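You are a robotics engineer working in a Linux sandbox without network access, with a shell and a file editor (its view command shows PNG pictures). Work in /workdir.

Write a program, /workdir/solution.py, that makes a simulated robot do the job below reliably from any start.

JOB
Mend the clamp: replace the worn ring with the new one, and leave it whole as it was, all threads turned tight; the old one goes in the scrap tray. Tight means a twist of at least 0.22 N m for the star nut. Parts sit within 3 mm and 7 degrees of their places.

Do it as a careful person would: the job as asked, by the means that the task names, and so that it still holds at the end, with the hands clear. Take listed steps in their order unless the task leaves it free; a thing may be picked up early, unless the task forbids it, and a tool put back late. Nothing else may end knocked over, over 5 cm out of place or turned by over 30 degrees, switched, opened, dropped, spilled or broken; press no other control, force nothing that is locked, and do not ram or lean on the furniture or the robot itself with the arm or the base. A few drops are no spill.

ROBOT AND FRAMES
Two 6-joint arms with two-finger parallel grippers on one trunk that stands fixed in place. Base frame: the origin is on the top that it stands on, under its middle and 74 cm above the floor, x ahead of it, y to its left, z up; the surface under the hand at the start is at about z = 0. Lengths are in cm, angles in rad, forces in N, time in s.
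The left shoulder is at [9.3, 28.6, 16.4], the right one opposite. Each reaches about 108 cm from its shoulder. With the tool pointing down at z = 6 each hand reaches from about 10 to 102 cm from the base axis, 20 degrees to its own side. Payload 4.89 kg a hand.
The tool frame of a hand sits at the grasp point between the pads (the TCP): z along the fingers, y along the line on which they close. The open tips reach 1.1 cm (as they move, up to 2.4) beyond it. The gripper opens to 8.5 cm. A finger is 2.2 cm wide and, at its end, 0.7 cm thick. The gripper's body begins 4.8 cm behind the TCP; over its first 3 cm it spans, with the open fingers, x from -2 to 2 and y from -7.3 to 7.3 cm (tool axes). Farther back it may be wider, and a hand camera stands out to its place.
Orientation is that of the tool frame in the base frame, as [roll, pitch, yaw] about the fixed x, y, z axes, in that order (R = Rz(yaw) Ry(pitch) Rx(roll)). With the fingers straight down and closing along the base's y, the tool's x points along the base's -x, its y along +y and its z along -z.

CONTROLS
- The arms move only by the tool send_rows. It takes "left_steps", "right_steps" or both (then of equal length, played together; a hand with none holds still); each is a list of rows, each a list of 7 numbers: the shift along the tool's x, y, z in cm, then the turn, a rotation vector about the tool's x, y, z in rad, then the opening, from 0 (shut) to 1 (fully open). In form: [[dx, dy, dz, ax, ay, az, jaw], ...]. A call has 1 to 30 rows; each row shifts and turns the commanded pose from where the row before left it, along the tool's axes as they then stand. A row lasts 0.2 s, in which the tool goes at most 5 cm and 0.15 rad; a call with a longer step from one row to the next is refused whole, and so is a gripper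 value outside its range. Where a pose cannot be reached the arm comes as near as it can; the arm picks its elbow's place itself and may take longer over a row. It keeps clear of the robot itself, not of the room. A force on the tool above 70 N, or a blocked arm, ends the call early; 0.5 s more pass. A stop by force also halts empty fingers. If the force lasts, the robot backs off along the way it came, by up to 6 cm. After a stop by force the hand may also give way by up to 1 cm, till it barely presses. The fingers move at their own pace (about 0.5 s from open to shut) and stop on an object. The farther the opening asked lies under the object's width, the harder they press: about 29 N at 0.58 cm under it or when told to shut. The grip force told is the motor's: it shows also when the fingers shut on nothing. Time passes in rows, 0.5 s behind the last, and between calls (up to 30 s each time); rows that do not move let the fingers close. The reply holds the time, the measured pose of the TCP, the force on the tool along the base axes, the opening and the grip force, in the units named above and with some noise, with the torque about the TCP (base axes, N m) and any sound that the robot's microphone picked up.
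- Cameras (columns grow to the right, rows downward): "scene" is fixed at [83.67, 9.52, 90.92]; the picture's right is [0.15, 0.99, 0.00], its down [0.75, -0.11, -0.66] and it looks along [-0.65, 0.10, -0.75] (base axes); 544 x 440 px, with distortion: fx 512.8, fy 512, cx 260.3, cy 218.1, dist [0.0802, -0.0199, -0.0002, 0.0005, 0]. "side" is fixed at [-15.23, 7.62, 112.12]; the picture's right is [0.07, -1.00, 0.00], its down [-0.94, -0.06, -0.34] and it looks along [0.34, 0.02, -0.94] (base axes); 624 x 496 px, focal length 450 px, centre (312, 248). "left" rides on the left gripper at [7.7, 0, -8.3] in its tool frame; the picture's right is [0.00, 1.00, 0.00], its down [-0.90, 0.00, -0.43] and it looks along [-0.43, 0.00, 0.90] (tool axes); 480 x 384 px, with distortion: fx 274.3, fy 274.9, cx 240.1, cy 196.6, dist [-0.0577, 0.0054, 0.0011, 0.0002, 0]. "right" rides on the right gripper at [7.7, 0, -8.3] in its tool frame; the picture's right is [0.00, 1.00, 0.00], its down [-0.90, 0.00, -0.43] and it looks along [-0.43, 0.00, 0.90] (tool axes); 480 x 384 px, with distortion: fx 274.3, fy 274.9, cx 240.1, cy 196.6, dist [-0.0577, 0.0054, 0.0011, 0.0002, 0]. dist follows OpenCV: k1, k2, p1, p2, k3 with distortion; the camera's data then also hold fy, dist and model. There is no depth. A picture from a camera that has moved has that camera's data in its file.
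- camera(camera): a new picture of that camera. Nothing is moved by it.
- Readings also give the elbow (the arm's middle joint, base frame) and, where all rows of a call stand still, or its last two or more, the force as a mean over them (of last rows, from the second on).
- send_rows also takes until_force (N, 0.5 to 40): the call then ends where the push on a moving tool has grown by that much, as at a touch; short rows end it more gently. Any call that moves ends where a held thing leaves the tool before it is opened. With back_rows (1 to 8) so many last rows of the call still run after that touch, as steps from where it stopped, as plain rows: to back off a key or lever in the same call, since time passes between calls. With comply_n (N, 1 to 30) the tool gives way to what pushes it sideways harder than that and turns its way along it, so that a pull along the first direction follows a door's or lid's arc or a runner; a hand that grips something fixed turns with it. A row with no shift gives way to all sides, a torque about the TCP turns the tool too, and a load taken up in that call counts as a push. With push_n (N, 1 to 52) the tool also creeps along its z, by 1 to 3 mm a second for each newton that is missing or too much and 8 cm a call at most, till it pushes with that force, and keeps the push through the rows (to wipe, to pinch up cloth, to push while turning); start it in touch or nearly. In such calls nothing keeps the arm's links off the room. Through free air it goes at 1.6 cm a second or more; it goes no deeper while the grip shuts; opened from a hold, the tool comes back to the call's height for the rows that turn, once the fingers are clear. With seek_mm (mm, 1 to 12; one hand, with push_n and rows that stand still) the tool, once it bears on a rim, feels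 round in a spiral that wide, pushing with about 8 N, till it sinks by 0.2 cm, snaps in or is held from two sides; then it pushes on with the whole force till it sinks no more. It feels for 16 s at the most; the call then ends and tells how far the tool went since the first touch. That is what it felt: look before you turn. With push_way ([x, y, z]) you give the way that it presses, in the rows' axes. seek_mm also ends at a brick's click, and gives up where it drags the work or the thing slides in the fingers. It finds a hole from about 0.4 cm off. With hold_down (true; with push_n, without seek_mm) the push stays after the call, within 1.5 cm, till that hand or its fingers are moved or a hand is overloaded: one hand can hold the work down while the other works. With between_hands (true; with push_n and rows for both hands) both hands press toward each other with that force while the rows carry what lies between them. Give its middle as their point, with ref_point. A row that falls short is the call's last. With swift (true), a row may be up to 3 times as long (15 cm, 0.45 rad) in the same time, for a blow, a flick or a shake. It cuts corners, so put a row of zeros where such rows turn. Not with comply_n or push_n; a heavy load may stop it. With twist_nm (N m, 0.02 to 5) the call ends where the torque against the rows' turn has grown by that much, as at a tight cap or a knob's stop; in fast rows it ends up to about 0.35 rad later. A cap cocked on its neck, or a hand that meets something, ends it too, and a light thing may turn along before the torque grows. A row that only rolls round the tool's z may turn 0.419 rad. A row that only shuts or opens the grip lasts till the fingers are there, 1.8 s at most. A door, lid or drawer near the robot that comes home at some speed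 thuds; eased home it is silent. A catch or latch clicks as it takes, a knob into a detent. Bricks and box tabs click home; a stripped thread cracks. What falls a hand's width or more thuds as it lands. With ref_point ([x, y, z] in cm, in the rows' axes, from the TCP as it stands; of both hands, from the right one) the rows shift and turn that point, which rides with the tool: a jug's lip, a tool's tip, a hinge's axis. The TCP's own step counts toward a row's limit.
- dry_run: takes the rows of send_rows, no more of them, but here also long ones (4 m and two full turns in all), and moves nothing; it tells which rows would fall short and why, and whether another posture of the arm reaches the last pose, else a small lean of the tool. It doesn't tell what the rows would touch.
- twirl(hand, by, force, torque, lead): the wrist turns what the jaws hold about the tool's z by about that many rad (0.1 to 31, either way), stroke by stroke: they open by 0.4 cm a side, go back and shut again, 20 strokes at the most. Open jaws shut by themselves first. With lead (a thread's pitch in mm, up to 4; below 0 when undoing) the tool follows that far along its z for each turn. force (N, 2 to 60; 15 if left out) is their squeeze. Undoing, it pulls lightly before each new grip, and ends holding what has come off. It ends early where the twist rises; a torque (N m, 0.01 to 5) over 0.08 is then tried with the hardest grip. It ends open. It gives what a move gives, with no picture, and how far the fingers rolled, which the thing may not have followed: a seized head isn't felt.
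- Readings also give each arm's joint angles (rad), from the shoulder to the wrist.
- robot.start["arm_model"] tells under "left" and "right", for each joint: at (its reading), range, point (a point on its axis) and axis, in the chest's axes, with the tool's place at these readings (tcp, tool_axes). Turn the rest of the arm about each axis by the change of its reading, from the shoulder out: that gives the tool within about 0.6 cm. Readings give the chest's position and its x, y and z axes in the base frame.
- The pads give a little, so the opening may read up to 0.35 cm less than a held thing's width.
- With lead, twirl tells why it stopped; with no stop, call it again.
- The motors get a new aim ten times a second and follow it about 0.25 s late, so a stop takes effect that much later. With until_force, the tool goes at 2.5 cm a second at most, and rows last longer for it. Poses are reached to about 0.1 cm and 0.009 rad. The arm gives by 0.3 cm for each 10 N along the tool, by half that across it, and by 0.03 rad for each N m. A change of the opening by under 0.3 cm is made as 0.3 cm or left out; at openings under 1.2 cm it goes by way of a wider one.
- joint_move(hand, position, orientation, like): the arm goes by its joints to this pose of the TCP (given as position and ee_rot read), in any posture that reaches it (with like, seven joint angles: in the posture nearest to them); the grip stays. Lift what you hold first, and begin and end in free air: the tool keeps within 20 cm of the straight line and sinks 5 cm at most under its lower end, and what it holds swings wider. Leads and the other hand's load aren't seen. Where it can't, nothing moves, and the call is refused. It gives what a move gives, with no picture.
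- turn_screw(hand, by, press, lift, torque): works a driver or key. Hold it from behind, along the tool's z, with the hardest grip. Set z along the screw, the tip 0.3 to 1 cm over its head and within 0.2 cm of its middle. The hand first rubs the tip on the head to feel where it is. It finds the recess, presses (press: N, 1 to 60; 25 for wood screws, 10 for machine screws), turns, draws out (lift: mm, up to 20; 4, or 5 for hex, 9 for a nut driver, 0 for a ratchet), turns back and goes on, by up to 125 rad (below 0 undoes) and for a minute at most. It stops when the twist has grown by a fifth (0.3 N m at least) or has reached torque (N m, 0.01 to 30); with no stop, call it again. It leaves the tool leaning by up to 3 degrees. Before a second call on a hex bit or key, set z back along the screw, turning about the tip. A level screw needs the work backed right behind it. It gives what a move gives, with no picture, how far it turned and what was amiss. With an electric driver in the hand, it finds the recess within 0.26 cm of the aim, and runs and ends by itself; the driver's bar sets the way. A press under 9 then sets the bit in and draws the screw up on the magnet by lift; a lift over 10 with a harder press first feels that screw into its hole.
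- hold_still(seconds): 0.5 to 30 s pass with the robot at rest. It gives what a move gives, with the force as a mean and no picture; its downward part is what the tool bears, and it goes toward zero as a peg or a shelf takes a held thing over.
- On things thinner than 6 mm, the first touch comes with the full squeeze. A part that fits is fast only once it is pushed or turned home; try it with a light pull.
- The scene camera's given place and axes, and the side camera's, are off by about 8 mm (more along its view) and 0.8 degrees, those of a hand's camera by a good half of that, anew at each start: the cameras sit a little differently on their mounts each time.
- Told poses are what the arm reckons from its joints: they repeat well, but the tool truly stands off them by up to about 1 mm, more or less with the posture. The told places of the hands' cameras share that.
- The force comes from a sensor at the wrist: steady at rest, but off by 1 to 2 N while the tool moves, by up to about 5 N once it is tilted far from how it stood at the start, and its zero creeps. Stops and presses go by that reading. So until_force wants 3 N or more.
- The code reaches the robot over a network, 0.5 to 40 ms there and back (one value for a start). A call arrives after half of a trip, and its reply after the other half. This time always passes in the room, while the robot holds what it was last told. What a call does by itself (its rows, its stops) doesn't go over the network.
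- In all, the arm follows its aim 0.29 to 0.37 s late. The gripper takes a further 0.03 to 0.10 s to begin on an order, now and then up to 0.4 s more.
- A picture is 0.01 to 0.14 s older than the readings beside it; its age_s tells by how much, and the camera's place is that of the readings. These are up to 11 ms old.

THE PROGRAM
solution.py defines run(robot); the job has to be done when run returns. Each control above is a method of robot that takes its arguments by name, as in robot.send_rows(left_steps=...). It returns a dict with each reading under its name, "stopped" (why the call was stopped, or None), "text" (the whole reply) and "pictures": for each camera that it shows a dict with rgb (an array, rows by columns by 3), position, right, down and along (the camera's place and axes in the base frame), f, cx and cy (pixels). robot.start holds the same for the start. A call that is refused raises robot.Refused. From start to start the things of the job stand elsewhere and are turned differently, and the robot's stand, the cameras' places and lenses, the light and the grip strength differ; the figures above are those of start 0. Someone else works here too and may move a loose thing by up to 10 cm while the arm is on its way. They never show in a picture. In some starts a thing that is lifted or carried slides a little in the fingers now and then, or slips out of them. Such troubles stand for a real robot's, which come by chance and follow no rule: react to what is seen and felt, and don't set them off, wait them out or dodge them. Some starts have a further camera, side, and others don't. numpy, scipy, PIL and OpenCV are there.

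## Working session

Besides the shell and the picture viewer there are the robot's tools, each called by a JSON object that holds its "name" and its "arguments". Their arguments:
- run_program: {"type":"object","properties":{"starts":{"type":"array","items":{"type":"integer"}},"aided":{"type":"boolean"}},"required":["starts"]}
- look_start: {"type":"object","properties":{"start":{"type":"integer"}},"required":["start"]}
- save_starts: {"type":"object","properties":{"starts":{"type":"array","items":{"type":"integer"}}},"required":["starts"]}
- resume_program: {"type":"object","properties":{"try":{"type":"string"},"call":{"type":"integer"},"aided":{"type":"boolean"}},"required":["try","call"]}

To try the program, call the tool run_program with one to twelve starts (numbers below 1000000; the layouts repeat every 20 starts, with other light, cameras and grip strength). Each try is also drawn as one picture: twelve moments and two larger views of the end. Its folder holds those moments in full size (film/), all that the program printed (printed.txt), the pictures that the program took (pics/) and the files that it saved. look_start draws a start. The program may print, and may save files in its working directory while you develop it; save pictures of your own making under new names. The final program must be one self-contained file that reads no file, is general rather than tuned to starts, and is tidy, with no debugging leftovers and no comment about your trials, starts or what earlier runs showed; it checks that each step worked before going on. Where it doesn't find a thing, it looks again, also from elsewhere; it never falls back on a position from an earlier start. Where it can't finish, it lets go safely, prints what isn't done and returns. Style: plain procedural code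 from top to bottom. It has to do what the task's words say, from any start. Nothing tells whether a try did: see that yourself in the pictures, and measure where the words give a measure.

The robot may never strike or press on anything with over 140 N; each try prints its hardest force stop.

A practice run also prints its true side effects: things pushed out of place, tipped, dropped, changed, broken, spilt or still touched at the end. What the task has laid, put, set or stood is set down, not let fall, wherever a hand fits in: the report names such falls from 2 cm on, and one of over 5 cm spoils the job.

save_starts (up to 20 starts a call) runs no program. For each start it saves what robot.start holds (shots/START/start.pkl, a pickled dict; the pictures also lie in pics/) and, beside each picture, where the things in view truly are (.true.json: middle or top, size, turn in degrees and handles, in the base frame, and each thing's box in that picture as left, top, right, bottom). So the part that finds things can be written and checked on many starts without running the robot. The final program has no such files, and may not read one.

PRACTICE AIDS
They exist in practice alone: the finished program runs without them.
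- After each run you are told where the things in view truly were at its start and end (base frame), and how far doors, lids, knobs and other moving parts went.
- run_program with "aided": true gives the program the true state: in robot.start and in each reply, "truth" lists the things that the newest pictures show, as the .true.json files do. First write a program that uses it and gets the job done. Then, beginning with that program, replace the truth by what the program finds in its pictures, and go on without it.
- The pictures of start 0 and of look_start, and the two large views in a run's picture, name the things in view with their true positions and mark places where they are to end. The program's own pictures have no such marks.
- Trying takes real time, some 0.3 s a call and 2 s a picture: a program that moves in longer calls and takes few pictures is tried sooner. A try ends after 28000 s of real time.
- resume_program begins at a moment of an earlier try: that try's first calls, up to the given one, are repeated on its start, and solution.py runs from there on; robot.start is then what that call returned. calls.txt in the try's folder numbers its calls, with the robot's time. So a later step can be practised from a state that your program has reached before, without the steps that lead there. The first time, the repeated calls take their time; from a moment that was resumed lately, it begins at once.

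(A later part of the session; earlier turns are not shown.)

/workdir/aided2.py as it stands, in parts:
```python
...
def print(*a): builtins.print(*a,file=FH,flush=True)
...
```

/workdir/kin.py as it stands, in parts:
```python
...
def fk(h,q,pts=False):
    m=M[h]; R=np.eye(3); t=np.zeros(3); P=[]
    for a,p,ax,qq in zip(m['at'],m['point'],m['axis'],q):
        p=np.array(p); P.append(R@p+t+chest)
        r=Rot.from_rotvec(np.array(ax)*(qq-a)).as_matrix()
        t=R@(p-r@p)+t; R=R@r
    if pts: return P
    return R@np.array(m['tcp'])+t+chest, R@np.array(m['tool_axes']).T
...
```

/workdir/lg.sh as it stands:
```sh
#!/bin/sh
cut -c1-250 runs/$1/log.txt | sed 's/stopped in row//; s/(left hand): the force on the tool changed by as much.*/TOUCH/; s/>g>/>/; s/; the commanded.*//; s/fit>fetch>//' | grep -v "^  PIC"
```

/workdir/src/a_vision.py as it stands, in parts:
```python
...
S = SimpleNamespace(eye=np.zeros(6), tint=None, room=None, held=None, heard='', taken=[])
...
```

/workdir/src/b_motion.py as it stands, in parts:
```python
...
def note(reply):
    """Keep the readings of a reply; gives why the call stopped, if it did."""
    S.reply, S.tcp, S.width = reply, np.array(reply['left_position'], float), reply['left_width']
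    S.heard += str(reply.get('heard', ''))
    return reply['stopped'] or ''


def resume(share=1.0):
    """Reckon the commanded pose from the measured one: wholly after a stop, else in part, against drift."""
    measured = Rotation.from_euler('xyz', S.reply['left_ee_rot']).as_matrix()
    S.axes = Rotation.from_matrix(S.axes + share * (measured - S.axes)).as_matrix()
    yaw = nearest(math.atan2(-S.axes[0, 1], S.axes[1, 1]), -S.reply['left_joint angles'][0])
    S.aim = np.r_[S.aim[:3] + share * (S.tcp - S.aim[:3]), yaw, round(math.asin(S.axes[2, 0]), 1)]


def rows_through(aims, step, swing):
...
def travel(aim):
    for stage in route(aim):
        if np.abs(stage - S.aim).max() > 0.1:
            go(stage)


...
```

{"name": "run_program", "arguments": {"starts": [41,42,43,45,46,47,48,49,50,51,53,54], "aided": true}}

```text
start 41: the program ran to its end; ended at 630 s after 188 calls; force stops 0; side effects: none; picture: runs/018_start41/film.png
truly, at the start (base frame, cm): new ring middle [16.9, -0.5, 0.7], turned 6.0 degrees; clamp arm middle [27.5, -5.6, 11.9], turned -90.0 degrees; chip guard middle [27.5, -2.0, 8.0], turned -90.0 degrees; star nut middle [27.5, -2.0, 13.4], turned -90.0 degrees; swing scrap top [26.5, -26.0, 0.4], turned -90.0 degrees; leaflet middle [52.0, -1.4, 13.3], turned -86.0 degrees
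truly, at the end (base frame, cm): new ring middle [27.5, -2.0, 7.7], turned -76.0 degrees; clamp arm middle [27.5, -5.6, 11.9], turned -90.0 degrees; chip guard middle [27.5, -2.0, 8.0], turned -87.0 degrees; star nut middle [27.5, -2.0, 13.4], turned 72.0 degrees; worn ring middle [26.5, -25.8, 1.1], turned -90.0 degrees; swing scrap top [26.5, -26.0, 0.4], turned -90.0 degrees; leaflet middle [52.0, -1.4, 13.3], turned -86.0 degrees; scrap tray middle [26.5, -26.0, 1.5], turned -90.0 degrees
The clamp is mended.

start 42: the program ran to its end; ended at 387 s after 309 calls; force stops 0; side effects: none; picture: runs/018_start42/film.png
truly, at the start (base frame, cm): new ring middle [34.4, 29.4, 0.7], turned 90.0 degrees; clamp arm middle [27.5, -0.6, 11.9], turned -90.0 degrees; chip guard middle [27.5, 3.0, 8.0], turned -90.0 degrees; star nut middle [27.5, 3.0, 13.4], turned -90.0 degrees; swing scrap top [26.5, -21.0, 0.4], turned -90.0 degrees; leaflet middle [56.1, 16.0, 13.3], turned -97.0 degrees; scrap tray middle [26.5, -21.0, 1.5], turned -90.0 degrees
truly, at the end (base frame, cm): new ring middle [34.4, 29.4, 0.7], turned 90.0 degrees; clamp arm middle [27.5, -0.6, 11.9], turned -90.0 degrees; chip guard middle [27.5, 3.0, 8.0], turned -90.0 degrees; star nut middle [35.5, 21.9, 1.2], turned 105.0 degrees; swing scrap top [26.5, -21.0, 0.4], turned -90.0 degrees; leaflet middle [56.1, 16.0, 13.3], turned -97.0 degrees
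Trying again: the star nut could not be set down
Trying again: the star nut could not be set down
Trying again: the star nut could not be set down
Trying again: there is no free place for the star nut
Trying again: there is no free place for the star nut
Stopped: there is no free place for the star nut. Not done: unscrew the star nut, take off the clamp arm, take off the chip guard, put the worn ring in the scrap tray, fit the new ring, press the chip guard on, fit the clamp arm, screw the star nut tight.

start 43: the program ran to its end; ended at 647 s after 206 calls; force stops 0; side effects: none; picture: runs/018_start43/film.png
truly, at the start (base frame, cm): new ring middle [13.7, 5.3, 0.7], turned 59.0 degrees; clamp arm middle [27.5, 9.4, 11.9], turned -90.0 degrees; chip guard middle [27.5, 13.0, 8.0], turned -90.0 degrees; star nut middle [27.5, 13.0, 13.4], turned -90.0 degrees; swing scrap top [26.5, -11.0, 0.4], turned -90.0 degrees; leaflet middle [60.7, 14.9, 13.3], turned -101.0 degrees
truly, at the end (base frame, cm): clamp arm middle [27.5, 9.4, 11.9], turned -90.0 degrees; chip guard middle [27.5, 13.0, 8.0], turned -84.0 degrees; star nut middle [27.5, 13.0, 13.4], turned 95.0 degrees; worn ring middle [26.5, -10.9, 1.1], turned -90.0 degrees; swing scrap top [26.5, -11.0, 0.4], turned -90.0 degrees; scrap tray middle [26.5, -11.0, 1.5], turned -90.0 degrees; leaflet middle [60.7, 14.9, 13.3], turned -101.0 degrees
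The clamp is mended.

start 45: the program ran to its end; ended at 432 s after 224 calls; force stops 0; side effects: none; picture: runs/018_start45/film.png
truly, at the start (base frame, cm): new ring middle [1.3, 10.0, 0.7], turned 144.0 degrees; clamp arm middle [17.5, -0.6, 11.9], turned -90.0 degrees; chip guard middle [17.5, 3.0, 8.0], turned -90.0 degrees; star nut middle [17.5, 3.0, 13.4], turned -90.0 degrees; swing scrap top [16.5, -21.0, 0.4], turned -90.0 degrees; leaflet middle [49.3, 4.0, 13.3], turned -95.0 degrees; leaflet middle [80.1, 2.0, 13.3], turned 90.0 degrees
truly, at the end (base frame, cm): new ring middle [1.3, 10.0, 0.7], turned 144.0 degrees; clamp arm middle [30.5, -4.6, 1.5], turned -90.0 degrees; chip guard middle [30.5, 8.1, 1.0], turned -91.0 degrees; star nut middle [19.4, 16.0, 1.2], turned 90.0 degrees; worn ring middle [28.6, 17.0, 0.7], turned -91.0 degrees; swing scrap top [16.5, -21.0, 0.4], turned -90.0 degrees; leaflet middle [49.3, 4.0, 13.3], turned -95.0 degrees
Trying again: the scrap tray is out of reach
Trying again: the scrap tray is out of reach
Trying again: the scrap tray is out of reach
Trying again: the scrap tray is out of reach
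Trying again: the scrap tray is out of reach
Stopped: the scrap tray is out of reach. Not done: put the worn ring in the scrap tray, fit the new ring, press the chip guard on, fit the clamp arm, screw the star nut tight.

start 46: the program ran to its end; ended at 683 s after 235 calls; force stops 0; side effects: none; picture: runs/018_start46/film.png
truly, at the start (base frame, cm): new ring middle [20.1, 32.8, 0.7], turned -136.0 degrees; clamp arm middle [27.5, 9.4, 11.9], turned -90.0 degrees; chip guard middle [27.5, 13.0, 8.0], turned -90.0 degrees; star nut middle [27.5, 13.0, 13.4], turned -90.0 degrees; swing scrap top [26.5, -11.0, 0.4], turned -90.0 degrees; leaflet middle [48.8, 24.4, 13.3], turned -89.0 degrees; scrap tray middle [26.5, -11.0, 1.5], turned -90.0 degrees
truly, at the end (base frame, cm): clamp arm middle [27.6, 9.4, 11.9], turned -90.0 degrees; chip guard middle [27.5, 13.0, 8.0], turned -85.0 degrees; star nut middle [27.5, 13.0, 13.4], turned 96.0 degrees; worn ring middle [26.5, -10.9, 1.1], turned -90.0 degrees; swing scrap top [26.5, -11.0, 0.4], turned -90.0 degrees; leaflet middle [48.8, 24.4, 13.3], turned -89.0 degrees; scrap tray middle [26.5, -11.0, 1.5], turned -90.0 degrees
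The clamp is mended.

start 47: the program ran to its end; ended at 604 s after 188 calls; force stops 0; side effects: none; picture: runs/018_start47/film.png
truly, at the start (base frame, cm): new ring middle [34.9, 9.1, 0.7], turned -111.0 degrees; clamp arm middle [27.5, -5.6, 11.9], turned -90.0 degrees; chip guard middle [27.5, -2.0, 8.0], turned -90.0 degrees; star nut middle [27.5, -2.0, 13.4], turned -90.0 degrees; swing scrap top [26.5, -26.0, 0.4], turned -90.0 degrees; leaflet middle [51.1, 3.1, 13.3], turned -84.0 degrees
truly, at the end (base frame, cm): new ring middle [27.5, -2.0, 7.7], turned 159.0 degrees; clamp arm middle [27.5, -5.6, 11.9], turned -90.0 degrees; chip guard middle [27.5, -2.0, 8.0], turned -91.0 degrees; star nut middle [27.5, -2.0, 13.4], turned 92.0 degrees; worn ring middle [26.5, -25.9, 1.1], turned -90.0 degrees; swing scrap top [26.5, -26.0, 0.4], turned -90.0 degrees; leaflet middle [51.1, 3.1, 13.3], turned -84.0 degrees; scrap tray middle [26.5, -26.0, 1.5], turned -90.0 degrees
The clamp is mended.

start 48: the program ran to its end; ended at 632 s after 189 calls; force stops 0; side effects: none; picture: runs/018_start48/film.png
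truly, at the start (base frame, cm): new ring middle [7.8, 10.3, 0.7], turned 15.0 degrees; clamp arm middle [22.5, 4.4, 11.9], turned -90.0 degrees; chip guard middle [22.5, 8.0, 8.0], turned -90.0 degrees; star nut middle [22.5, 8.0, 13.4], turned -90.0 degrees; swing scrap top [21.5, -16.0, 0.4], turned -90.0 degrees; leaflet middle [52.2, 18.7, 13.3], turned -85.0 degrees; leaflet middle [85.1, 7.0, 13.3], turned 90.0 degrees
truly, at the end (base frame, cm): new ring middle [22.6, 8.0, 7.7], turned 38.0 degrees; clamp arm middle [22.5, 4.4, 11.9], turned -90.0 degrees; chip guard middle [22.5, 8.0, 8.0], turned -94.0 degrees; star nut middle [22.5, 8.0, 13.4], turned 89.0 degrees; worn ring middle [21.5, -15.8, 1.1], turned -91.0 degrees; swing scrap top [21.5, -16.0, 0.4], turned -90.0 degrees; leaflet middle [52.2, 18.7, 13.3], turned -85.0 degrees; scrap tray middle [21.5, -16.0, 1.5], turned -90.0 degrees
The clamp is mended.

start 49: the program ran to its end; ended at 650 s after 202 calls; force stops 0; side effects: none; picture: runs/018_start49/film.png
truly, at the start (base frame, cm): new ring middle [21.6, 17.2, 0.7], turned 68.0 degrees; clamp arm middle [22.5, -0.6, 11.9], turned -90.0 degrees; chip guard middle [22.5, 3.0, 8.0], turned -90.0 degrees; star nut middle [22.5, 3.0, 13.4], turned -90.0 degrees; swing scrap top [21.5, -21.0, 0.4], turned -90.0 degrees; leaflet middle [53.4, 10.1, 13.3], turned -84.0 degrees
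truly, at the end (base frame, cm): new ring middle [22.5, 3.0, 7.7], turned 69.0 degrees; clamp arm middle [22.5, -0.6, 11.9], turned -90.0 degrees; chip guard middle [22.5, 3.0, 8.0], turned -90.0 degrees; star nut middle [22.5, 3.0, 13.4], turned 89.0 degrees; worn ring middle [21.5, -20.9, 1.1], turned -90.0 degrees; swing scrap top [21.5, -21.0, 0.4], turned -90.0 degrees; leaflet middle [53.4, 10.1, 13.3], turned -84.0 degrees; scrap tray middle [21.5, -21.0, 1.5], turned -90.0 degrees
The clamp is mended.

start 50: the program ran to its end; ended at 652 s after 211 calls; force stops 0; side effects: none; picture: runs/018_start50/film.png
truly, at the start (base frame, cm): new ring middle [24.8, 25.2, 0.7], turned 122.0 degrees; clamp arm middle [22.5, 9.4, 11.9], turned -90.0 degrees; chip guard middle [22.5, 13.0, 8.0], turned -90.0 degrees; star nut middle [22.5, 13.0, 13.4], turned -90.0 degrees; swing scrap top [21.5, -11.0, 0.4], turned -90.0 degrees; leaflet middle [50.5, -0.7, 13.3], turned -104.0 degrees
truly, at the end (base frame, cm): new ring middle [22.5, 13.0, 7.7], turned 122.0 degrees; clamp arm middle [22.4, 9.4, 11.9], turned -90.0 degrees; chip guard middle [22.5, 13.0, 8.0], turned -90.0 degrees; star nut middle [22.5, 13.0, 13.4], turned 82.0 degrees; worn ring middle [21.5, -10.9, 1.1], turned -90.0 degrees; swing scrap top [21.5, -11.0, 0.4], turned -90.0 degrees; leaflet middle [50.5, -0.7, 13.3], turned -104.0 degrees; scrap tray middle [21.5, -11.0, 1.5], turned -90.0 degrees
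Trying again: the clamp arm slipped out of the fingers
The clamp is mended.

start 51: the program ran to its end; ended at 641 s after 195 calls; force stops 0; side effects: none; picture: runs/018_start51/film.png
truly, at the start (base frame, cm): new ring middle [30.1, 21.4, 0.7], turned 139.0 degrees; clamp arm middle [27.5, -0.6, 11.9], turned -90.0 degrees; chip guard middle [27.5, 3.0, 8.0], turned -90.0 degrees; star nut middle [27.5, 3.0, 13.4], turned -90.0 degrees; swing scrap top [26.5, -21.0, 0.4], turned -90.0 degrees; leaflet middle [50.4, -9.9, 13.3], turned -96.0 degrees
truly, at the end (base frame, cm): new ring middle [27.5, 3.0, 7.7], turned 139.0 degrees; clamp arm middle [27.5, -0.6, 11.9], turned -90.0 degrees; chip guard middle [27.5, 3.0, 8.0], turned -92.0 degrees; star nut middle [27.5, 3.0, 13.4], turned 89.0 degrees; worn ring middle [26.4, -20.9, 1.1], turned -90.0 degrees; swing scrap top [26.5, -21.0, 0.4], turned -90.0 degrees; leaflet middle [50.4, -9.9, 13.3], turned -96.0 degrees; scrap tray middle [26.5, -21.0, 1.5], turned -90.0 degrees
The clamp is mended.

start 53: the program ran to its end; ended at 374 s after 153 calls; force stops 0; side effects: none; picture: runs/018_start53/film.png
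truly, at the start (base frame, cm): new ring middle [26.1, 31.7, 0.7], turned 56.0 degrees; clamp arm middle [22.5, 4.4, 11.9], turned -90.0 degrees; chip guard middle [22.5, 8.0, 8.0], turned -90.0 degrees; star nut middle [22.5, 8.0, 13.4], turned -90.0 degrees; swing scrap top [21.5, -16.0, 0.4], turned -90.0 degrees; leaflet middle [47.7, 10.7, 13.3], turned -78.0 degrees; leaflet middle [85.1, 7.0, 13.3], turned 90.0 degrees
truly, at the end (base frame, cm): new ring middle [12.5, -5.8, 0.7], turned -57.0 degrees; clamp arm middle [33.5, -12.6, 1.5], turned -90.0 degrees; chip guard middle [25.6, 21.0, 1.0], turned -89.0 degrees; star nut middle [9.4, 12.0, 1.2], turned 91.0 degrees; worn ring middle [21.6, -15.9, 1.1], turned -90.0 degrees; swing scrap top [21.5, -16.0, 0.4], turned -90.0 degrees; scrap tray middle [21.5, -16.0, 1.5], turned -90.0 degrees; leaflet middle [47.7, 10.7, 13.3], turned -78.0 degrees
Trying again: the hand cannot get to where it has to
Trying again: the hand cannot get to where it has to
Trying again: the hand cannot get to where it has to
Trying again: the hand cannot get to where it has to
Trying again: the hand cannot get to where it has to
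Stopped: the hand cannot get to where it has to. Not done: fit the new ring, press the chip guard on, fit the clamp arm, screw the star nut tight.

start 54: the program ran to its end; ended at 647 s after 190 calls; force stops 0; side effects: none; picture: runs/018_start54/film.png
truly, at the start (base frame, cm): new ring middle [9.3, 16.5, 0.7], turned -174.0 degrees; clamp arm middle [22.5, 4.4, 11.9], turned -90.0 degrees; chip guard middle [22.5, 8.0, 8.0], turned -90.0 degrees; star nut middle [22.5, 8.0, 13.4], turned -90.0 degrees; swing scrap top [21.5, -16.0, 0.4], turned -90.0 degrees; leaflet middle [48.8, 17.5, 13.3], turned -105.0 degrees; leaflet middle [85.1, 7.0, 13.3], turned 90.0 degrees
truly, at the end (base frame, cm): new ring middle [22.5, 7.9, 7.7], turned -175.0 degrees; clamp arm middle [22.5, 4.4, 11.9], turned -91.0 degrees; chip guard middle [22.5, 8.0, 8.0], turned -46.0 degrees; star nut middle [22.5, 8.0, 13.4], turned 81.0 degrees; worn ring middle [21.5, -15.9, 1.1], turned -90.0 degrees; swing scrap top [21.5, -16.0, 0.4], turned -90.0 degrees; leaflet middle [48.8, 17.5, 13.3], turned -105.0 degrees; scrap tray middle [21.5, -16.0, 1.5], turned -90.0 degrees
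The clamp is mended.
```

```bash
cd /workdir; echo == 42; ./lg.sh 018_start42 | sed -n '/still held/,$p' | head -22| cut -c1-200; echo == 45; ./lg.sh 018_start45 | grep -B3 -A12 -m1 "  dry" | cut -c1-220;  ./lg.sh 018_start45 | grep "  dry" | sort | uniq -c | sort -rn | head -12; echo == 53; ./lg.sh 018_start53 | sed -n '/best_aim new ring/,$p' | grep -v "refine\|search" | head -40 | cut -c1-200
```

```text
== 42
take_off>lift_off>unscrew>twirl 221.5 [27.53, 2.99, 16.41] F [0.0, 0.3, 0.0] w 3.71  | fingers rolled: -9.425 / strokes: 4 / stopped: it has come off its thread and is still held
take_off>lift_off 224.6 [27.5, 2.99, 17.62] F [-0.3, -0.1, 1.4] w 3.71 IN [-0.   -0.01  1.82] tilt 1 | 
take_off>lift_off>rise 225.5 [27.49, 2.98, 18.03] F [-0.6, 0.5, 0.6] w 3.71 IN [-0.02 -0.02  1.83] tilt 1 | 
  = free_spot star nut (array([27.54, 15.93,  2.4 ,  0.  ,  0.  , -1.57]), array([27.54, 15.93,  2.9 , -1.57,  0.  ])) true [ 27.5   3.   17.4 -70.    1. ] cpu 0.1
take_off>park>travel 232.2 [27.52, 15.95, 18.08] F [-0.4, -0.4, 0.8] w 3.71 IN [-0.05 -0.03  1.78] tilt 1 | 
take_off>park>set_down 233.7 [27.48, 15.93, 6.92] F [-0.2, 0.2, 1.4] w 3.71 IN [0.07 0.01 1.82] tilt 1 | 
take_off>park>set_down>feel_down 236.4 [27.51, 15.94, 4.39] F [-0.1, 0.3, 3.0] w 3.6 IN [ 0.07 -0.02  3.19] tilt 0 |  11 TOUCH
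take_off>park>set_down>feel_down 237.5 [27.51, 15.94, 4.39] F [-0.4, -0.1, 2.3] w 3.6 IN [ 0.07 -0.02  3.19] tilt 0 | 
take_off>park>set_down 238.6 [27.51, 15.93, 8.88] F [-0.3, 0.0, -0.5] w 3.6 IN [0.05 0.01 3.18] tilt 1 | 
  = free_spot star nut (array([14.54,  2.93,  2.4 ,  0.  ,  0.  , -1.57]), array([14.54,  2.93,  2.9 , -1.57,  0.  ])) true [ 27.5  16.    6.9 105.    1. ] cpu 0.1
take_off>park>travel 240.2 [27.55, 15.9, 18.05] F [0.4, 0.1, 0.5] w 3.6 IN [-0.01 -0.03  3.15] tilt 1 | 
take_off>park>travel 242.4 [14.55, 2.82, 17.95] F [-0.7, -0.1, 0.7] w 3.6 IN [0.07 0.04 3.15] tilt 0 | 
take_off>park>set_down 243.9 [14.6, 2.93, 6.87] F [-0.2, 0.3, 1.4] w 3.6 IN [ 0.07 -0.    3.17] tilt 0 | 
take_off>park>set_down>feel_down 246.6 [14.59, 2.9, 4.37] F [-0.2, 0.1, 2.9] w 3.6 IN [-0.   -0.    3.17] tilt 0 |  11 TOUCH
take_off>park>set_down>feel_down 247.6 [14.59, 2.9, 4.37] F [-0.2, 0.1, 2.2] w 3.6 IN [-0.   -0.    3.17] tilt 0 | 
take_off>park>set_down 248.7 [14.58, 2.96, 8.95] F [-0.9, 0.5, -0.3] w 3.6 IN [0.05 0.04 3.15] tilt 1 | 
  = free_spot star nut (array([18.54, 13.93,  2.4 ,  0.  ,  0.  , -1.57]), array([18.54, 13.93,  2.9 , -1.57,  0.  ])) true [ 14.6   3.    7.  105.    1. ] cpu 0.1
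take_off>park>travel 250.3 [14.54, 2.97, 18.03] F [-0.7, -0.2, 0.1] w 3.6 IN [ 0.04 -0.02  3.13] tilt 1 | 
take_off>park>travel 251.9 [18.55, 13.86, 18.02] F [-0.8, 0.0, 1.8] w 3.6 IN [0.03 0.04 3.22] tilt 0 | 
take_off>park>set_down 253.4 [18.56, 13.97, 6.97] F [-1.1, -0.2, 1.1] w 3.6 IN [0.03 0.03 3.17] tilt 0 | 
take_off>park>set_down>feel_down 256.2 [18.58, 13.95, 4.39] F [-0.7, 0.7, 1.8] w 3.6 IN [0.05 0.01 3.19] tilt 0 |  11 TOUCH
take_off>park>set_down>feel_down 257.2 [18.58, 13.95, 4.39] F [-1.2, 0.9, 1.3] w 3.6 IN [0.05 0.01 3.19] tilt 0 | 
== 45
scrap>fetch>lift_off>shut_on>set_jaws 296.8 [17.57, 2.91, 9.73] F [0.0, 0.1, 0.6] w 3.6  | 
scrap>fetch>lift_off 299.8 [17.55, 2.94, 10.94] F [-0.2, 0.1, -0.7] w 3.6 IN [ 0.06 -0.05  2.04] tilt 0 | 
scrap>fetch>lift_off>rise 302.7 [17.55, 2.91, 17.94] F [-0.1, 0.4, 0.5] w 3.6 IN [ 0.09 -0.05  2.04] tilt 0 | 
  dry left hand would fall short: row 3 (row 3: the arm would meet the other arm; short by 0.6 cm and 0.0 rad; another posture of the arm reaches the last p
  dry left hand would fall short: row 3 (row 3: the arm would meet the other arm; short by 0.6 cm and 0.035 rad; another posture of the arm reaches the last
  dry left hand would fall short: row 3, 4, 5 (row 3: the arm would meet the other arm; short by 0.6 cm and 0.035 rad; another posture of the arm reaches th
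  dry left hand would fall short: row 5 (row 5: the arm would meet the other arm; short by 0.6 cm and 0.087 rad; another posture of the arm reaches the last
  dry left hand would fall short: row 3, 4, 5 (row 3: the arm would meet the other arm; short by 8.6 cm and 0.087 rad; another posture of the arm reaches th
  dry left hand would fall short: row 3, 4, 5, 6 (row 3: the arm would meet the other arm; short by 5.0 cm and 0.087 rad; another posture of the arm reaches
free_the_hand 304.3 [17.55, 2.9, 17.93] F [-0.1, 0.4, 0.4] w 3.6 IN [ 0.1  -0.05  2.03] tilt 0 | 
free_the_hand>rise 305.1 [17.51, 2.91, 18.03] F [0.6, -0.3, 0.3] w 3.6 IN [ 0.08 -0.01  2.03] tilt 1 | 
  = free_spot worn ring (array([28.54, 16.95,  1.4 ,  0.  ,  0.  , -1.57]), array([28.54, 16.95,  2.75, -1.57,  0.  ])) true [ 17.5   3.   16.7 -90.    1. ] cpu 0.0
free_the_hand>park>travel 307.0 [28.56, 16.89, 18.07] F [-0.4, 0.0, 0.7] w 3.6 IN [0.11 0.03 2.07] tilt 0 | 
free_the_hand>park>set_down 308.5 [28.54, 16.96, 6.82] F [-1.1, 0.4, 0.0] w 3.6 IN [ 0.04 -0.05  2.02] tilt 0 | 
free_the_hand>park>set_down>feel_down 312.3 [28.61, 16.9, 2.72] F [0.2, 0.7, 0.7] w 3.6 IN [ 0.1  -0.01  2.02] tilt 0 |  16 TOUCH
free_the_hand>park>set_down>feel_down 313.3 [28.61, 16.9, 2.72] F [-0.1, 0.7, 0.2] w 3.6 IN [ 0.1  -0.01  2.02] tilt 0 | 
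      3   dry left hand would fall short: row 5 (row 5: the arm would meet the other arm; short by 0.4 cm and 0.035 rad; another posture of the arm reaches the last
      3   dry left hand would fall short: row 4, 5, 6 (row 4: the arm would meet the other arm; short by 0.4 cm and 0.017 rad; another posture of the arm reaches th
      3   dry left hand would fall short: row 4 (row 4: the arm would meet the other arm; short by 0.4 cm and 0.017 rad; another posture of the arm reaches the last
      3   dry left hand would fall short: row 4 (row 4: the arm would meet the other arm; short by 0.4 cm and 0.0 rad; another posture of the arm reaches the last p
      2   dry left hand would fall short: row 5, 6, 7 (row 5: the arm would meet the other arm; short by 12.7 cm and 0.157 rad; another posture of the arm reaches t
      2   dry left hand would fall short: row 4, 5 (row 4: the arm would meet the other arm; short by 4.7 cm and 0.035 rad; another posture of the arm reaches the l
      2   dry left hand would fall short: row 4, 5 (row 4: the arm would meet the other arm; short by 4.5 cm and 0.035 rad; another posture of the arm reaches the l
      1   dry left hand would fall short: row 5, 6, 7 (row 5: the arm would meet the other arm; short by 12.9 cm and 0.157 rad; another posture of the arm reaches t
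      1   dry left hand would fall short: row 5, 6, 7 (row 5: the arm would meet the other arm; short by 12.8 cm and 0.157 rad; another posture of the arm reaches t
      1   dry left hand would fall short: row 5, 6, 7 (row 5: the arm would meet the other arm; short by 12.6 cm and 0.157 rad; another posture of the arm reaches t
      1   dry left hand would fall short: row 5 (row 5: the arm would meet the other arm; short by 0.6 cm and 0.087 rad; another posture of the arm reaches the last
      1   dry left hand would fall short: row 5 (row 5: the arm would meet the other arm; short by 0.6 cm and 0.052 rad; another posture of the arm reaches the last
== 53
  = best_aim new ring [26.66 31.99  2.82  0.39  0.3 ] true [26.1 31.7  1.4 56.   0. ] cpu 0.0
pick_up>approach>travel 320.4 [30.89, 33.77, 17.94] F [-0.4, -0.3, -0.2] w 4.68  | 
pick_up>approach>set_jaws 321.9 [30.91, 33.78, 18.04] F [-0.5, -0.4, -0.4] w 6.0  | 
  = seen_lying new ring [26.15 31.7   1.4  -0.    0.    0.  ] true [26.1 31.7  1.4 56.   0. ] cpu 0.0
pick_up>approach 323.4 [28.02, 32.45, 7.85] F [-0.6, -0.1, -0.4] w 6.0  | 
  = seen_lying new ring [26.14 31.71  1.4   0.   -0.    0.  ] true [26.1 31.7  1.4 56.   0. ] cpu 0.0
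pick_up>approach 326.2 [26.56, 31.91, 2.87] F [-0.7, -0.5, -0.1] w 6.0  | 
  = seen_lying new ring [26.08 31.72  1.4   0.   -0.   -0.  ] true [26.1 31.7  1.4 56.   0. ] cpu 0.0
pick_up>approach 327.1 [26.58, 31.92, 2.88] F [-0.4, -0.4, -0.1] w 6.0  | 
pick_up>shut_on>set_jaws 328.1 [26.58, 31.93, 2.88] F [-0.5, -0.6, -0.3] w 3.6  | 
pick_up>rise 330.4 [30.89, 33.69, 18.0] F [-0.2, -0.1, -0.8] w 3.6 IN [-0.14  0.01  2.26] tilt 0 | 
  dry left hand would fall short: row 5 (row 5: the arm would meet the other arm; short by 0.9 cm and 0.035 rad; another posture of the arm reaches the last
  dry left hand would fall short: row 5 (row 5: the arm would meet the other arm; short by 0.5 cm and 0.017 rad; another posture of the arm reaches the last
  dry left hand would fall short: row 5, 6 (row 5: the arm would meet the other arm; short by 2.0 cm and 0.07 rad; another posture of the arm reaches the la
  = free_spot new ring (array([12.51, -6.03,  1.4 ,  0.  ,  0.  , -1.57]), array([12.51, -6.53,  2.82, -1.57,  0.3 ])) true [30.4 33.5 16.5 56.   0. ] cpu 0.1
pick_up>park>travel 334.5 [12.53, -11.06, 18.01] F [-0.7, -0.7, 0.6] w 3.6 IN [-0.12 -0.02  2.28] tilt 0 | 
pick_up>park>set_down 336.0 [12.55, -7.54, 6.84] F [-0.7, -1.1, 0.7] w 3.6 IN [-0.11  0.05  2.2 ] tilt 0 | 
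fetch>pick_up>park>set_down>feel_down 339.8 [12.47, -6.34, 2.89] F [-0.3, -0.8, 1.7] w 3.6 IN [-0.14  0.04  2.25] tilt 0 |  17 TOUCH
fetch>pick_up>park>set_down>feel_down 340.8 [12.47, -6.36, 2.89] F [-0.6, -0.7, 1.3] w 3.6 IN [-0.12  0.04  2.26] tilt 0 | 
fetch>pick_up>park>set_down>release>set_jaws 342.3 [12.51, -6.41, 2.87] F [-0.2, -1.0, 0.9] w 5.97  | 
pick_up>park>set_down 343.5 [12.54, -8.39, 8.86] F [-0.8, -0.4, 0.3] w 6.0  | 
  = seen_lying new ring [12.53 -5.85  1.4  -0.    0.    0.  ] true [ 12.5  -5.8   1.4 -57.    0. ] cpu 0.0
pick_up>park>rise 345.0 [12.51, -11.07, 17.61] F [-0.6, -0.5, 0.6] w 6.0  | 
pick_up>park>rise 345.9 [12.52, -11.08, 17.59] F [-0.5, -0.4, 0.4] w 6.0  | 
pick_up>park>rise 346.7 [12.52, -11.08, 17.59] F [-0.7, -0.6, 0.5] w 6.0  | 
free_the_hand 348.2 [12.52, -11.08, 17.59] F [-0.3, -0.6, 0.3] w 6.0  | 
free_the_hand>set_jaws 349.7 [12.52, -11.08, 17.59] F [-0.5, -0.5, 0.6] w 7.47  | 
free_the_hand>rise 350.5 [12.52, -11.08, 17.59] F [-0.6, -0.6, 0.4] w 7.47  | 
free_the_hand>rise 351.4 [12.52, -11.08, 17.59] F [-0.4, -0.6, 0.5] w 7.47  | 
free_the_hand>rise 352.2 [12.52, -11.08, 17.59] F [-0.5, -0.7, 0.4] w 7.47  | 
free_the_hand 353.7 [12.52, -11.08, 17.59] F [-0.6, -0.6, 0.5] w 7.47  | 
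free_the_hand>set_jaws 354.6 [12.52, -11.08, 17.58] F [-0.6, -0.5, 0.5] w 8.52  | 
free_the_hand>rise 355.4 [12.52, -11.08, 17.58] F [-0.5, -0.6, 0.4] w 8.52  | 
free_the_hand>rise 356.3 [12.52, -11.08, 17.58] F [-0.5, -0.5, 0.3] w 8.52  | 
free_the_hand>rise 357.1 [12.52, -11.08, 17.58] F [-0.7, -0.4, 0.3] w 8.52  | 
free_the_hand 358.6 [12.52, -11.08, 17.58] F [-0.6, -0.6, 0.5] w 8.52  | 
free_the_hand>rise 359.5 [12.52, -11.08, 17.58] F [-0.6, -0.3, 0.4] w 8.52  | 
free_the_hand>rise 360.3 [12.52, -11.08, 17.58] F [-0.4, -0.6, 0.5] w 8.52  | 
free_the_hand>rise 361.1 [12.52, -11.08, 17.58] F [-0.5, -0.5, 0.5] w 8.52  | 
free_the_hand 362.7 [12.52, -11.08, 17.58] F [-0.5, -0.6, 0.5] w 8.52  | 
```

```bash
cd /workdir && cat src/a_vision.py src/b_motion.py > solution.py && cat >> solution.py <<'E'
def run(robot):
    S.robot, S.jaw, S.aim, S.axes = robot, 8.5, np.zeros(5), np.eye(3)
    note(robot.start); resume()
    travel(np.array([26, 12, 36, -1.57, 0]))
    T=[(16.5,-21),(16.5,-26),(21.5,-26),(26.5,-31),(12,-21),(12,-26),(18,-31),(10,-14),(8,-20),(26,-36)]
    for p in [(54,-14,52),(45,-14,62),(36,-22,62),(36,-30,50),(36,-42,45),(30,-55,45),(45,-55,45),(50,-70,45),(25,-68,45),(10,-75,45)]:
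        axes = Rotation.from_euler('xyz', S.reply['right_ee_rot']).as_matrix()
        way = axes.T @ (np.array(p) - S.reply['right_position'])
        count = math.ceil(np.linalg.norm(way) / 3 + 1)
        note(robot.send_rows(right_steps=[[*(way / count).tolist(), 0, 0, 0, 1]] * count))
        out=''
        for t in T:
            rows=rows_through([np.r_[t,36,-1.57,0],np.r_[t,18,-1.57,0],np.r_[t,3,-1.57,0]],15,1)
            rows=rows_through([np.r_[26,12,18,-1.57,0],np.r_[t,18,-1.57,0],np.r_[t,3,-1.57,0]],15,1)
            out+='Y' if 'every row is in reach' in robot.dry_run(left_steps=rows)['text'] else '-'
        print(p,np.round(S.reply['right_position']),np.round(S.reply['right_joint angles'],2),S.reply['right_elbow'],out)
E
```

```text
(no output)
```

{"name": "run_program", "arguments": {"starts": [45], "aided": true}}

```text
start 45: the program ran to its end; ended at 25 s after 112 calls; force stops 0; side effects: none; picture: runs/019_start45/film.png
truly, at the start (base frame, cm): new ring middle [1.3, 10.0, 0.7], turned 144.0 degrees; clamp arm middle [17.5, -0.6, 11.9], turned -90.0 degrees; chip guard middle [17.5, 3.0, 8.0], turned -90.0 degrees; star nut middle [17.5, 3.0, 13.4], turned -90.0 degrees; swing scrap top [16.5, -21.0, 0.4], turned -90.0 degrees; leaflet middle [49.3, 4.0, 13.3], turned -95.0 degrees; leaflet middle [80.1, 2.0, 13.3], turned 90.0 degrees
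truly, at the end (base frame, cm): new ring middle [1.3, 10.0, 0.7], turned 144.0 degrees; clamp arm middle [17.5, -0.6, 11.9], turned -90.0 degrees; chip guard middle [17.5, 3.0, 8.0], turned -90.0 degrees; star nut middle [17.5, 3.0, 13.4], turned -90.0 degrees; swing scrap top [16.5, -21.0, 0.4], turned -90.0 degrees; leaflet middle [49.3, 4.0, 13.3], turned -95.0 degrees
(54, -14, 52) [ 54. -14.  52.] [0.28 0.22 0.   0.87 1.09 1.57 0.28] [14.59, -38.81, 57.91] --YY---Y-Y
(45, -14, 62) [ 45. -14.  62.] [0.34 0.21 0.   0.56 0.77 1.57 0.34] [14.1, -38.41, 58.02] Y-YY--YY-Y
(36, -22, 62) [ 36. -22.  62.] [ 0.21 -0.11  0.    0.9   0.8   1.57  0.21] [1.39, -42.32, 58.7] Y-YY---Y-Y
(36, -30, 50) [ 36. -30.  50.] [-0.05 -0.37  0.    1.46  1.09  1.57 -0.05] [-9.39, -40.51, 56.0] ---Y---Y-Y
(36, -42, 45) [ 36. -42.  45.] [-0.47 -0.48  0.    1.65  1.18  1.57 -0.47] [-11.01, -32.68, 54.2] -------Y--
(30, -55, 45) [ 30. -55.  45.] [-1.01 -0.54  0.    1.68  1.14  1.57 -1.01] [-5.01, -23.1, 52.9] ----------
(45, -55, 45) [ 45. -55.  45.] [-0.65 -0.21  0.    1.49  1.28  1.57 -0.65] [-0.51, -36.18, 58.01] -------Y--
(50, -70, 45) [ 50. -70.  45.] [-0.83  0.06  0.    1.24  1.3   1.57 -0.83] [8.29, -43.4, 58.81] -------YY-
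(25, -68, 45) [ 25. -68.  45.] [-1.37 -0.42  0.    1.63  1.21  1.57 -1.37] [3.21, -24.81, 55.2] -------Y--
(10, -75, 45) [ 10. -75.  45.] [-1.87 -0.39  0.    1.61  1.22  1.57 -1.87] [11.52, -26.62, 55.61] Y---YY-YY-
```

```bash
cd /workdir && python3 - <<'E'
s=open('solution.py').read()
s=s.replace("[(54,-14,52),(45,-14,62),(36,-22,62),(36,-30,50),(36,-42,45),(30,-55,45),(45,-55,45),(50,-70,45),(25,-68,45),(10,-75,45)]","[(45,-14,62),(40,-12,68),(44,-6,65),(36,-8,70),(30,-12,73),(38,0,68),(28,-4,72),(22,-10,74)]")
s=s.replace("travel(np.array([26, 12, 36, -1.57, 0]))","travel(np.array([30, 27, 36, -1.57, 0]))")
s=s.replace("        print(p,np.round","""        out+=' '
        for x,y,yaw in [(16, 10, -1.57), (26, -8, -1.57),(34, 20, 0), (34, -2, 0), (34, -22, 0), (18, -14, -2.6), (20, 14, -2.6),(27.5,-2,1.3),(17.5,3,1.3),(22,-16,-1.57)]:
            out+='Y' if 'every row is in reach' in robot.dry_run(left_steps=rows_through([np.r_[x,y,36,yaw,0]],15,1))['text'] else '-'
        print(p,np.round""")
open('solution.py','w').write(s)
E
```

```text
(no output)
```

{"name": "run_program", "arguments": {"starts": [45], "aided": true}}

```text
start 45: the program ran to its end; ended at 16 s after 170 calls; force stops 0; side effects: none; picture: runs/020_start45/film.png
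truly, at the start (base frame, cm): new ring middle [1.3, 10.0, 0.7], turned 144.0 degrees; clamp arm middle [17.5, -0.6, 11.9], turned -90.0 degrees; chip guard middle [17.5, 3.0, 8.0], turned -90.0 degrees; star nut middle [17.5, 3.0, 13.4], turned -90.0 degrees; swing scrap top [16.5, -21.0, 0.4], turned -90.0 degrees; leaflet middle [49.3, 4.0, 13.3], turned -95.0 degrees; leaflet middle [80.1, 2.0, 13.3], turned 90.0 degrees
truly, at the end (base frame, cm): new ring middle [1.3, 10.0, 0.7], turned 144.0 degrees; clamp arm middle [17.5, -0.6, 11.9], turned -90.0 degrees; chip guard middle [17.5, 3.0, 8.0], turned -90.0 degrees; star nut middle [17.5, 3.0, 13.4], turned -90.0 degrees; swing scrap top [16.5, -21.0, 0.4], turned -90.0 degrees; leaflet middle [49.3, 4.0, 13.3], turned -95.0 degrees
(45, -14, 62) [ 45. -14.  62.] [0.34 0.2  0.   0.57 0.78 1.57 0.34] [13.9, -38.51, 58.0] Y-YY--YY-Y YYYY-YYYYY
(40, -12, 68) [ 41. -12.  67.] [0.4  0.42 0.   0.02 0.44 1.57 0.4 ] [21.5, -34.61, 55.29] ---Y------ YYYY--YYY-
(44, -6, 65) [ 42. -11.  66.] [0.43 0.44 0.   0.02 0.46 1.57 0.43] [22.01, -33.9, 54.89] ---Y------ YYYY--YYY-
(36, -8, 70) [ 41. -11.  66.] [0.44 0.42 0.   0.04 0.47 1.57 0.44] [21.38, -33.99, 55.22] ---Y-----Y YYYY--YYY-
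(30, -12, 73) [ 40. -11.  67.] [0.45 0.4  0.   0.06 0.47 1.57 0.45] [20.5, -34.2, 55.59] ---Y-----Y YYYY--YYY-
(38, 0, 68) [ 40. -10.  67.] [0.46 0.42 0.   0.02 0.46 1.57 0.46] [21.12, -33.69, 55.31] ---Y-----Y YYYY--YYY-
(28, -4, 72) [ 39. -10.  67.] [0.48 0.41 0.   0.02 0.46 1.57 0.48] [20.61, -33.61, 55.4] ---Y-----Y YYYY--YYY-
(22, -10, 74) [ 35. -10.  68.] [0.52 0.38 0.   0.02 0.43 1.57 0.52] [19.29, -33.69, 55.88] --YY-----Y YYYYY-YYYY
```

```bash
cd /workdir && python3 - <<'E'
from kin import *
for q in ([.5,-.2,0,.9,.7,1.57,.5],[.6,-.25,0,.7,-1.1,1.57,0],[.6,-.25,0,.9,-.9,1.57,0],[.9,-.25,0,.7,-1.1,1.57,0],[.4,-.3,0,.8,-1.07,1.57,0]):
    p,R=fk('right',q); print(q,p,Rot.from_matrix(R).as_euler('xyz'),R[:,2],[tuple(np.round(x).astype(int).tolist()) for x in fk('right',q,True)[1:]])
E
python3 - <<'E'
s=open('/workdir/solution.py').read()
s=s.replace("[(45,-14,62),(40,-12,68),(44,-6,65),(36,-8,70),(30,-12,73),(38,0,68),(28,-4,72),(22,-10,74)]","[(45,-14,60),(40,-14,61),(36,-14,61),(32,-14,62),(28,-14,62),(24,-14,63),(20,-16,63),(16,-16,63),(12,-18,63),(26,-8,62),(34,-6,60)]")
open('/workdir/solution.py','w').write(s)
E
```

```text
[0.5, -0.2, 0, 0.9, 0.7, 1.57, 0.5] [ 23.09 -17.38  63.84] [ 3.14 -0.    3.14] [-0.  0. -1.] [(-1, -30, 16), (-1, -30, 16), (-2, -45, 58), (20, -33, 88), (14, -22, 88), (23, -17, 78)]
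[0.6, -0.25, 0, 0.7, -1.1, 1.57, 0] [-15.98 -40.79  82.39] [-3.14 -1.55 -2.55] [-0.83 -0.56 -0.02] [(-2, -31, 16), (-2, -31, 16), (-3, -47, 58), (11, -38, 93), (4, -27, 93), (-4, -33, 83)]
[0.6, -0.25, 0, 0.9, -0.9, 1.57, 0] [-10.47 -37.02  78.3 ] [-3.14 -1.55 -2.55] [-0.83 -0.56 -0.02] [(-2, -31, 16), (-2, -31, 16), (-3, -47, 58), (17, -34, 89), (9, -23, 89), (1, -29, 79)]
[0.9, -0.25, 0, 0.7, -1.1, 1.57, 0] [-15.36 -47.34  82.39] [-3.14 -1.55 -2.25] [-0.62 -0.78 -0.02] [(-5, -33, 16), (-5, -33, 16), (-1, -50, 58), (10, -36, 93), (0, -29, 93), (-7, -36, 83)]
[0.4, -0.3, 0, 0.8, -1.07, 1.57, 0] [-15.77 -36.64  81.39] [-3.02 -1.57 -2.86] [-0.92 -0.39 -0.  ] [(1, -29, 16), (1, -29, 16), (-6, -46, 57), (11, -39, 91), (7, -27, 91), (-3, -31, 81)]
```

{"name": "run_program", "arguments": {"starts": [45], "aided": true}}

```text
start 45: the program ran to its end; ended at 23 s after 233 calls; force stops 0; side effects: none; picture: runs/021_start45/film.png
truly, at the start (base frame, cm): new ring middle [1.3, 10.0, 0.7], turned 144.0 degrees; clamp arm middle [17.5, -0.6, 11.9], turned -90.0 degrees; chip guard middle [17.5, 3.0, 8.0], turned -90.0 degrees; star nut middle [17.5, 3.0, 13.4], turned -90.0 degrees; swing scrap top [16.5, -21.0, 0.4], turned -90.0 degrees; leaflet middle [49.3, 4.0, 13.3], turned -95.0 degrees; leaflet middle [80.1, 2.0, 13.3], turned 90.0 degrees
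truly, at the end (base frame, cm): new ring middle [1.3, 10.0, 0.7], turned 144.0 degrees; clamp arm middle [17.5, -0.6, 11.9], turned -90.0 degrees; chip guard middle [17.5, 3.0, 8.0], turned -90.0 degrees; star nut middle [17.5, 3.0, 13.4], turned -90.0 degrees; swing scrap top [16.5, -21.0, 0.4], turned -90.0 degrees; leaflet middle [49.3, 4.0, 13.3], turned -95.0 degrees
(45, -14, 60) [ 45. -14.  60.] [0.34 0.15 0.   0.7  0.86 1.57 0.34] [11.8, -39.2, 58.38] Y-YY--YY-Y YYYY-YYYYY
(40, -14, 61) [ 40. -14.  61.] [0.38 0.07 0.   0.76 0.84 1.57 0.38] [8.5, -40.3, 58.81] YYYY--YY-Y YYYY-YYYYY
(36, -14, 61) [ 36. -14.  61.] [ 0.42 -0.01  0.    0.85  0.84  1.57  0.42] [5.29, -41.52, 58.9] YYYY--YY-Y YYYY-YYYYY
(32, -14, 62) [ 32. -14.  62.] [ 0.47 -0.05  0.    0.85  0.8   1.57  0.47] [3.61, -42.41, 58.8] YYYYY-YY-Y YYYY-YYYYY
(28, -14, 62) [ 28. -14.  62.] [ 0.52 -0.12  0.    0.91  0.8   1.57  0.52] [1.29, -43.88, 58.6] YYYYY-YYYY Y-YY-YYYY-
(24, -14, 63) [ 24. -14.  63.] [ 0.59 -0.15  0.    0.89  0.75  1.57  0.59] [0.49, -44.8, 58.5] YYYYY-YYYY Y-YY--YYY-
(20, -16, 63) [ 20. -16.  63.] [ 0.61 -0.23  0.    0.96  0.73  1.57  0.61] [-2.41, -46.98, 57.81] YYYYY-YYYY YYYYY-YYY-
(16, -16, 63) [ 16. -16.  63.] [ 0.7  -0.26  0.    0.97  0.71  1.57  0.7 ] [-2.91, -48.6, 57.41] YYYYY-YYYY YYYYY-YYY-
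(12, -18, 63) [ 12. -18.  63.] [ 0.76 -0.33  0.    1.01  0.68  1.57  0.76] [-4.5, -50.9, 56.61] YYYYYYYYYY YYYYYYYYYY
(26, -8, 62) [26. -8. 62.] [ 0.69 -0.02  0.    0.83  0.8   1.57  0.69] [4.69, -42.12, 58.9] YYYYYYYYYY Y-YY--Y-Y-
(34, -6, 60) [34. -6. 60.] [0.61 0.09 0.   0.78 0.87 1.57 0.61] [8.71, -39.3, 58.7] YYYYY-YYYY YYY--YYYY-
```

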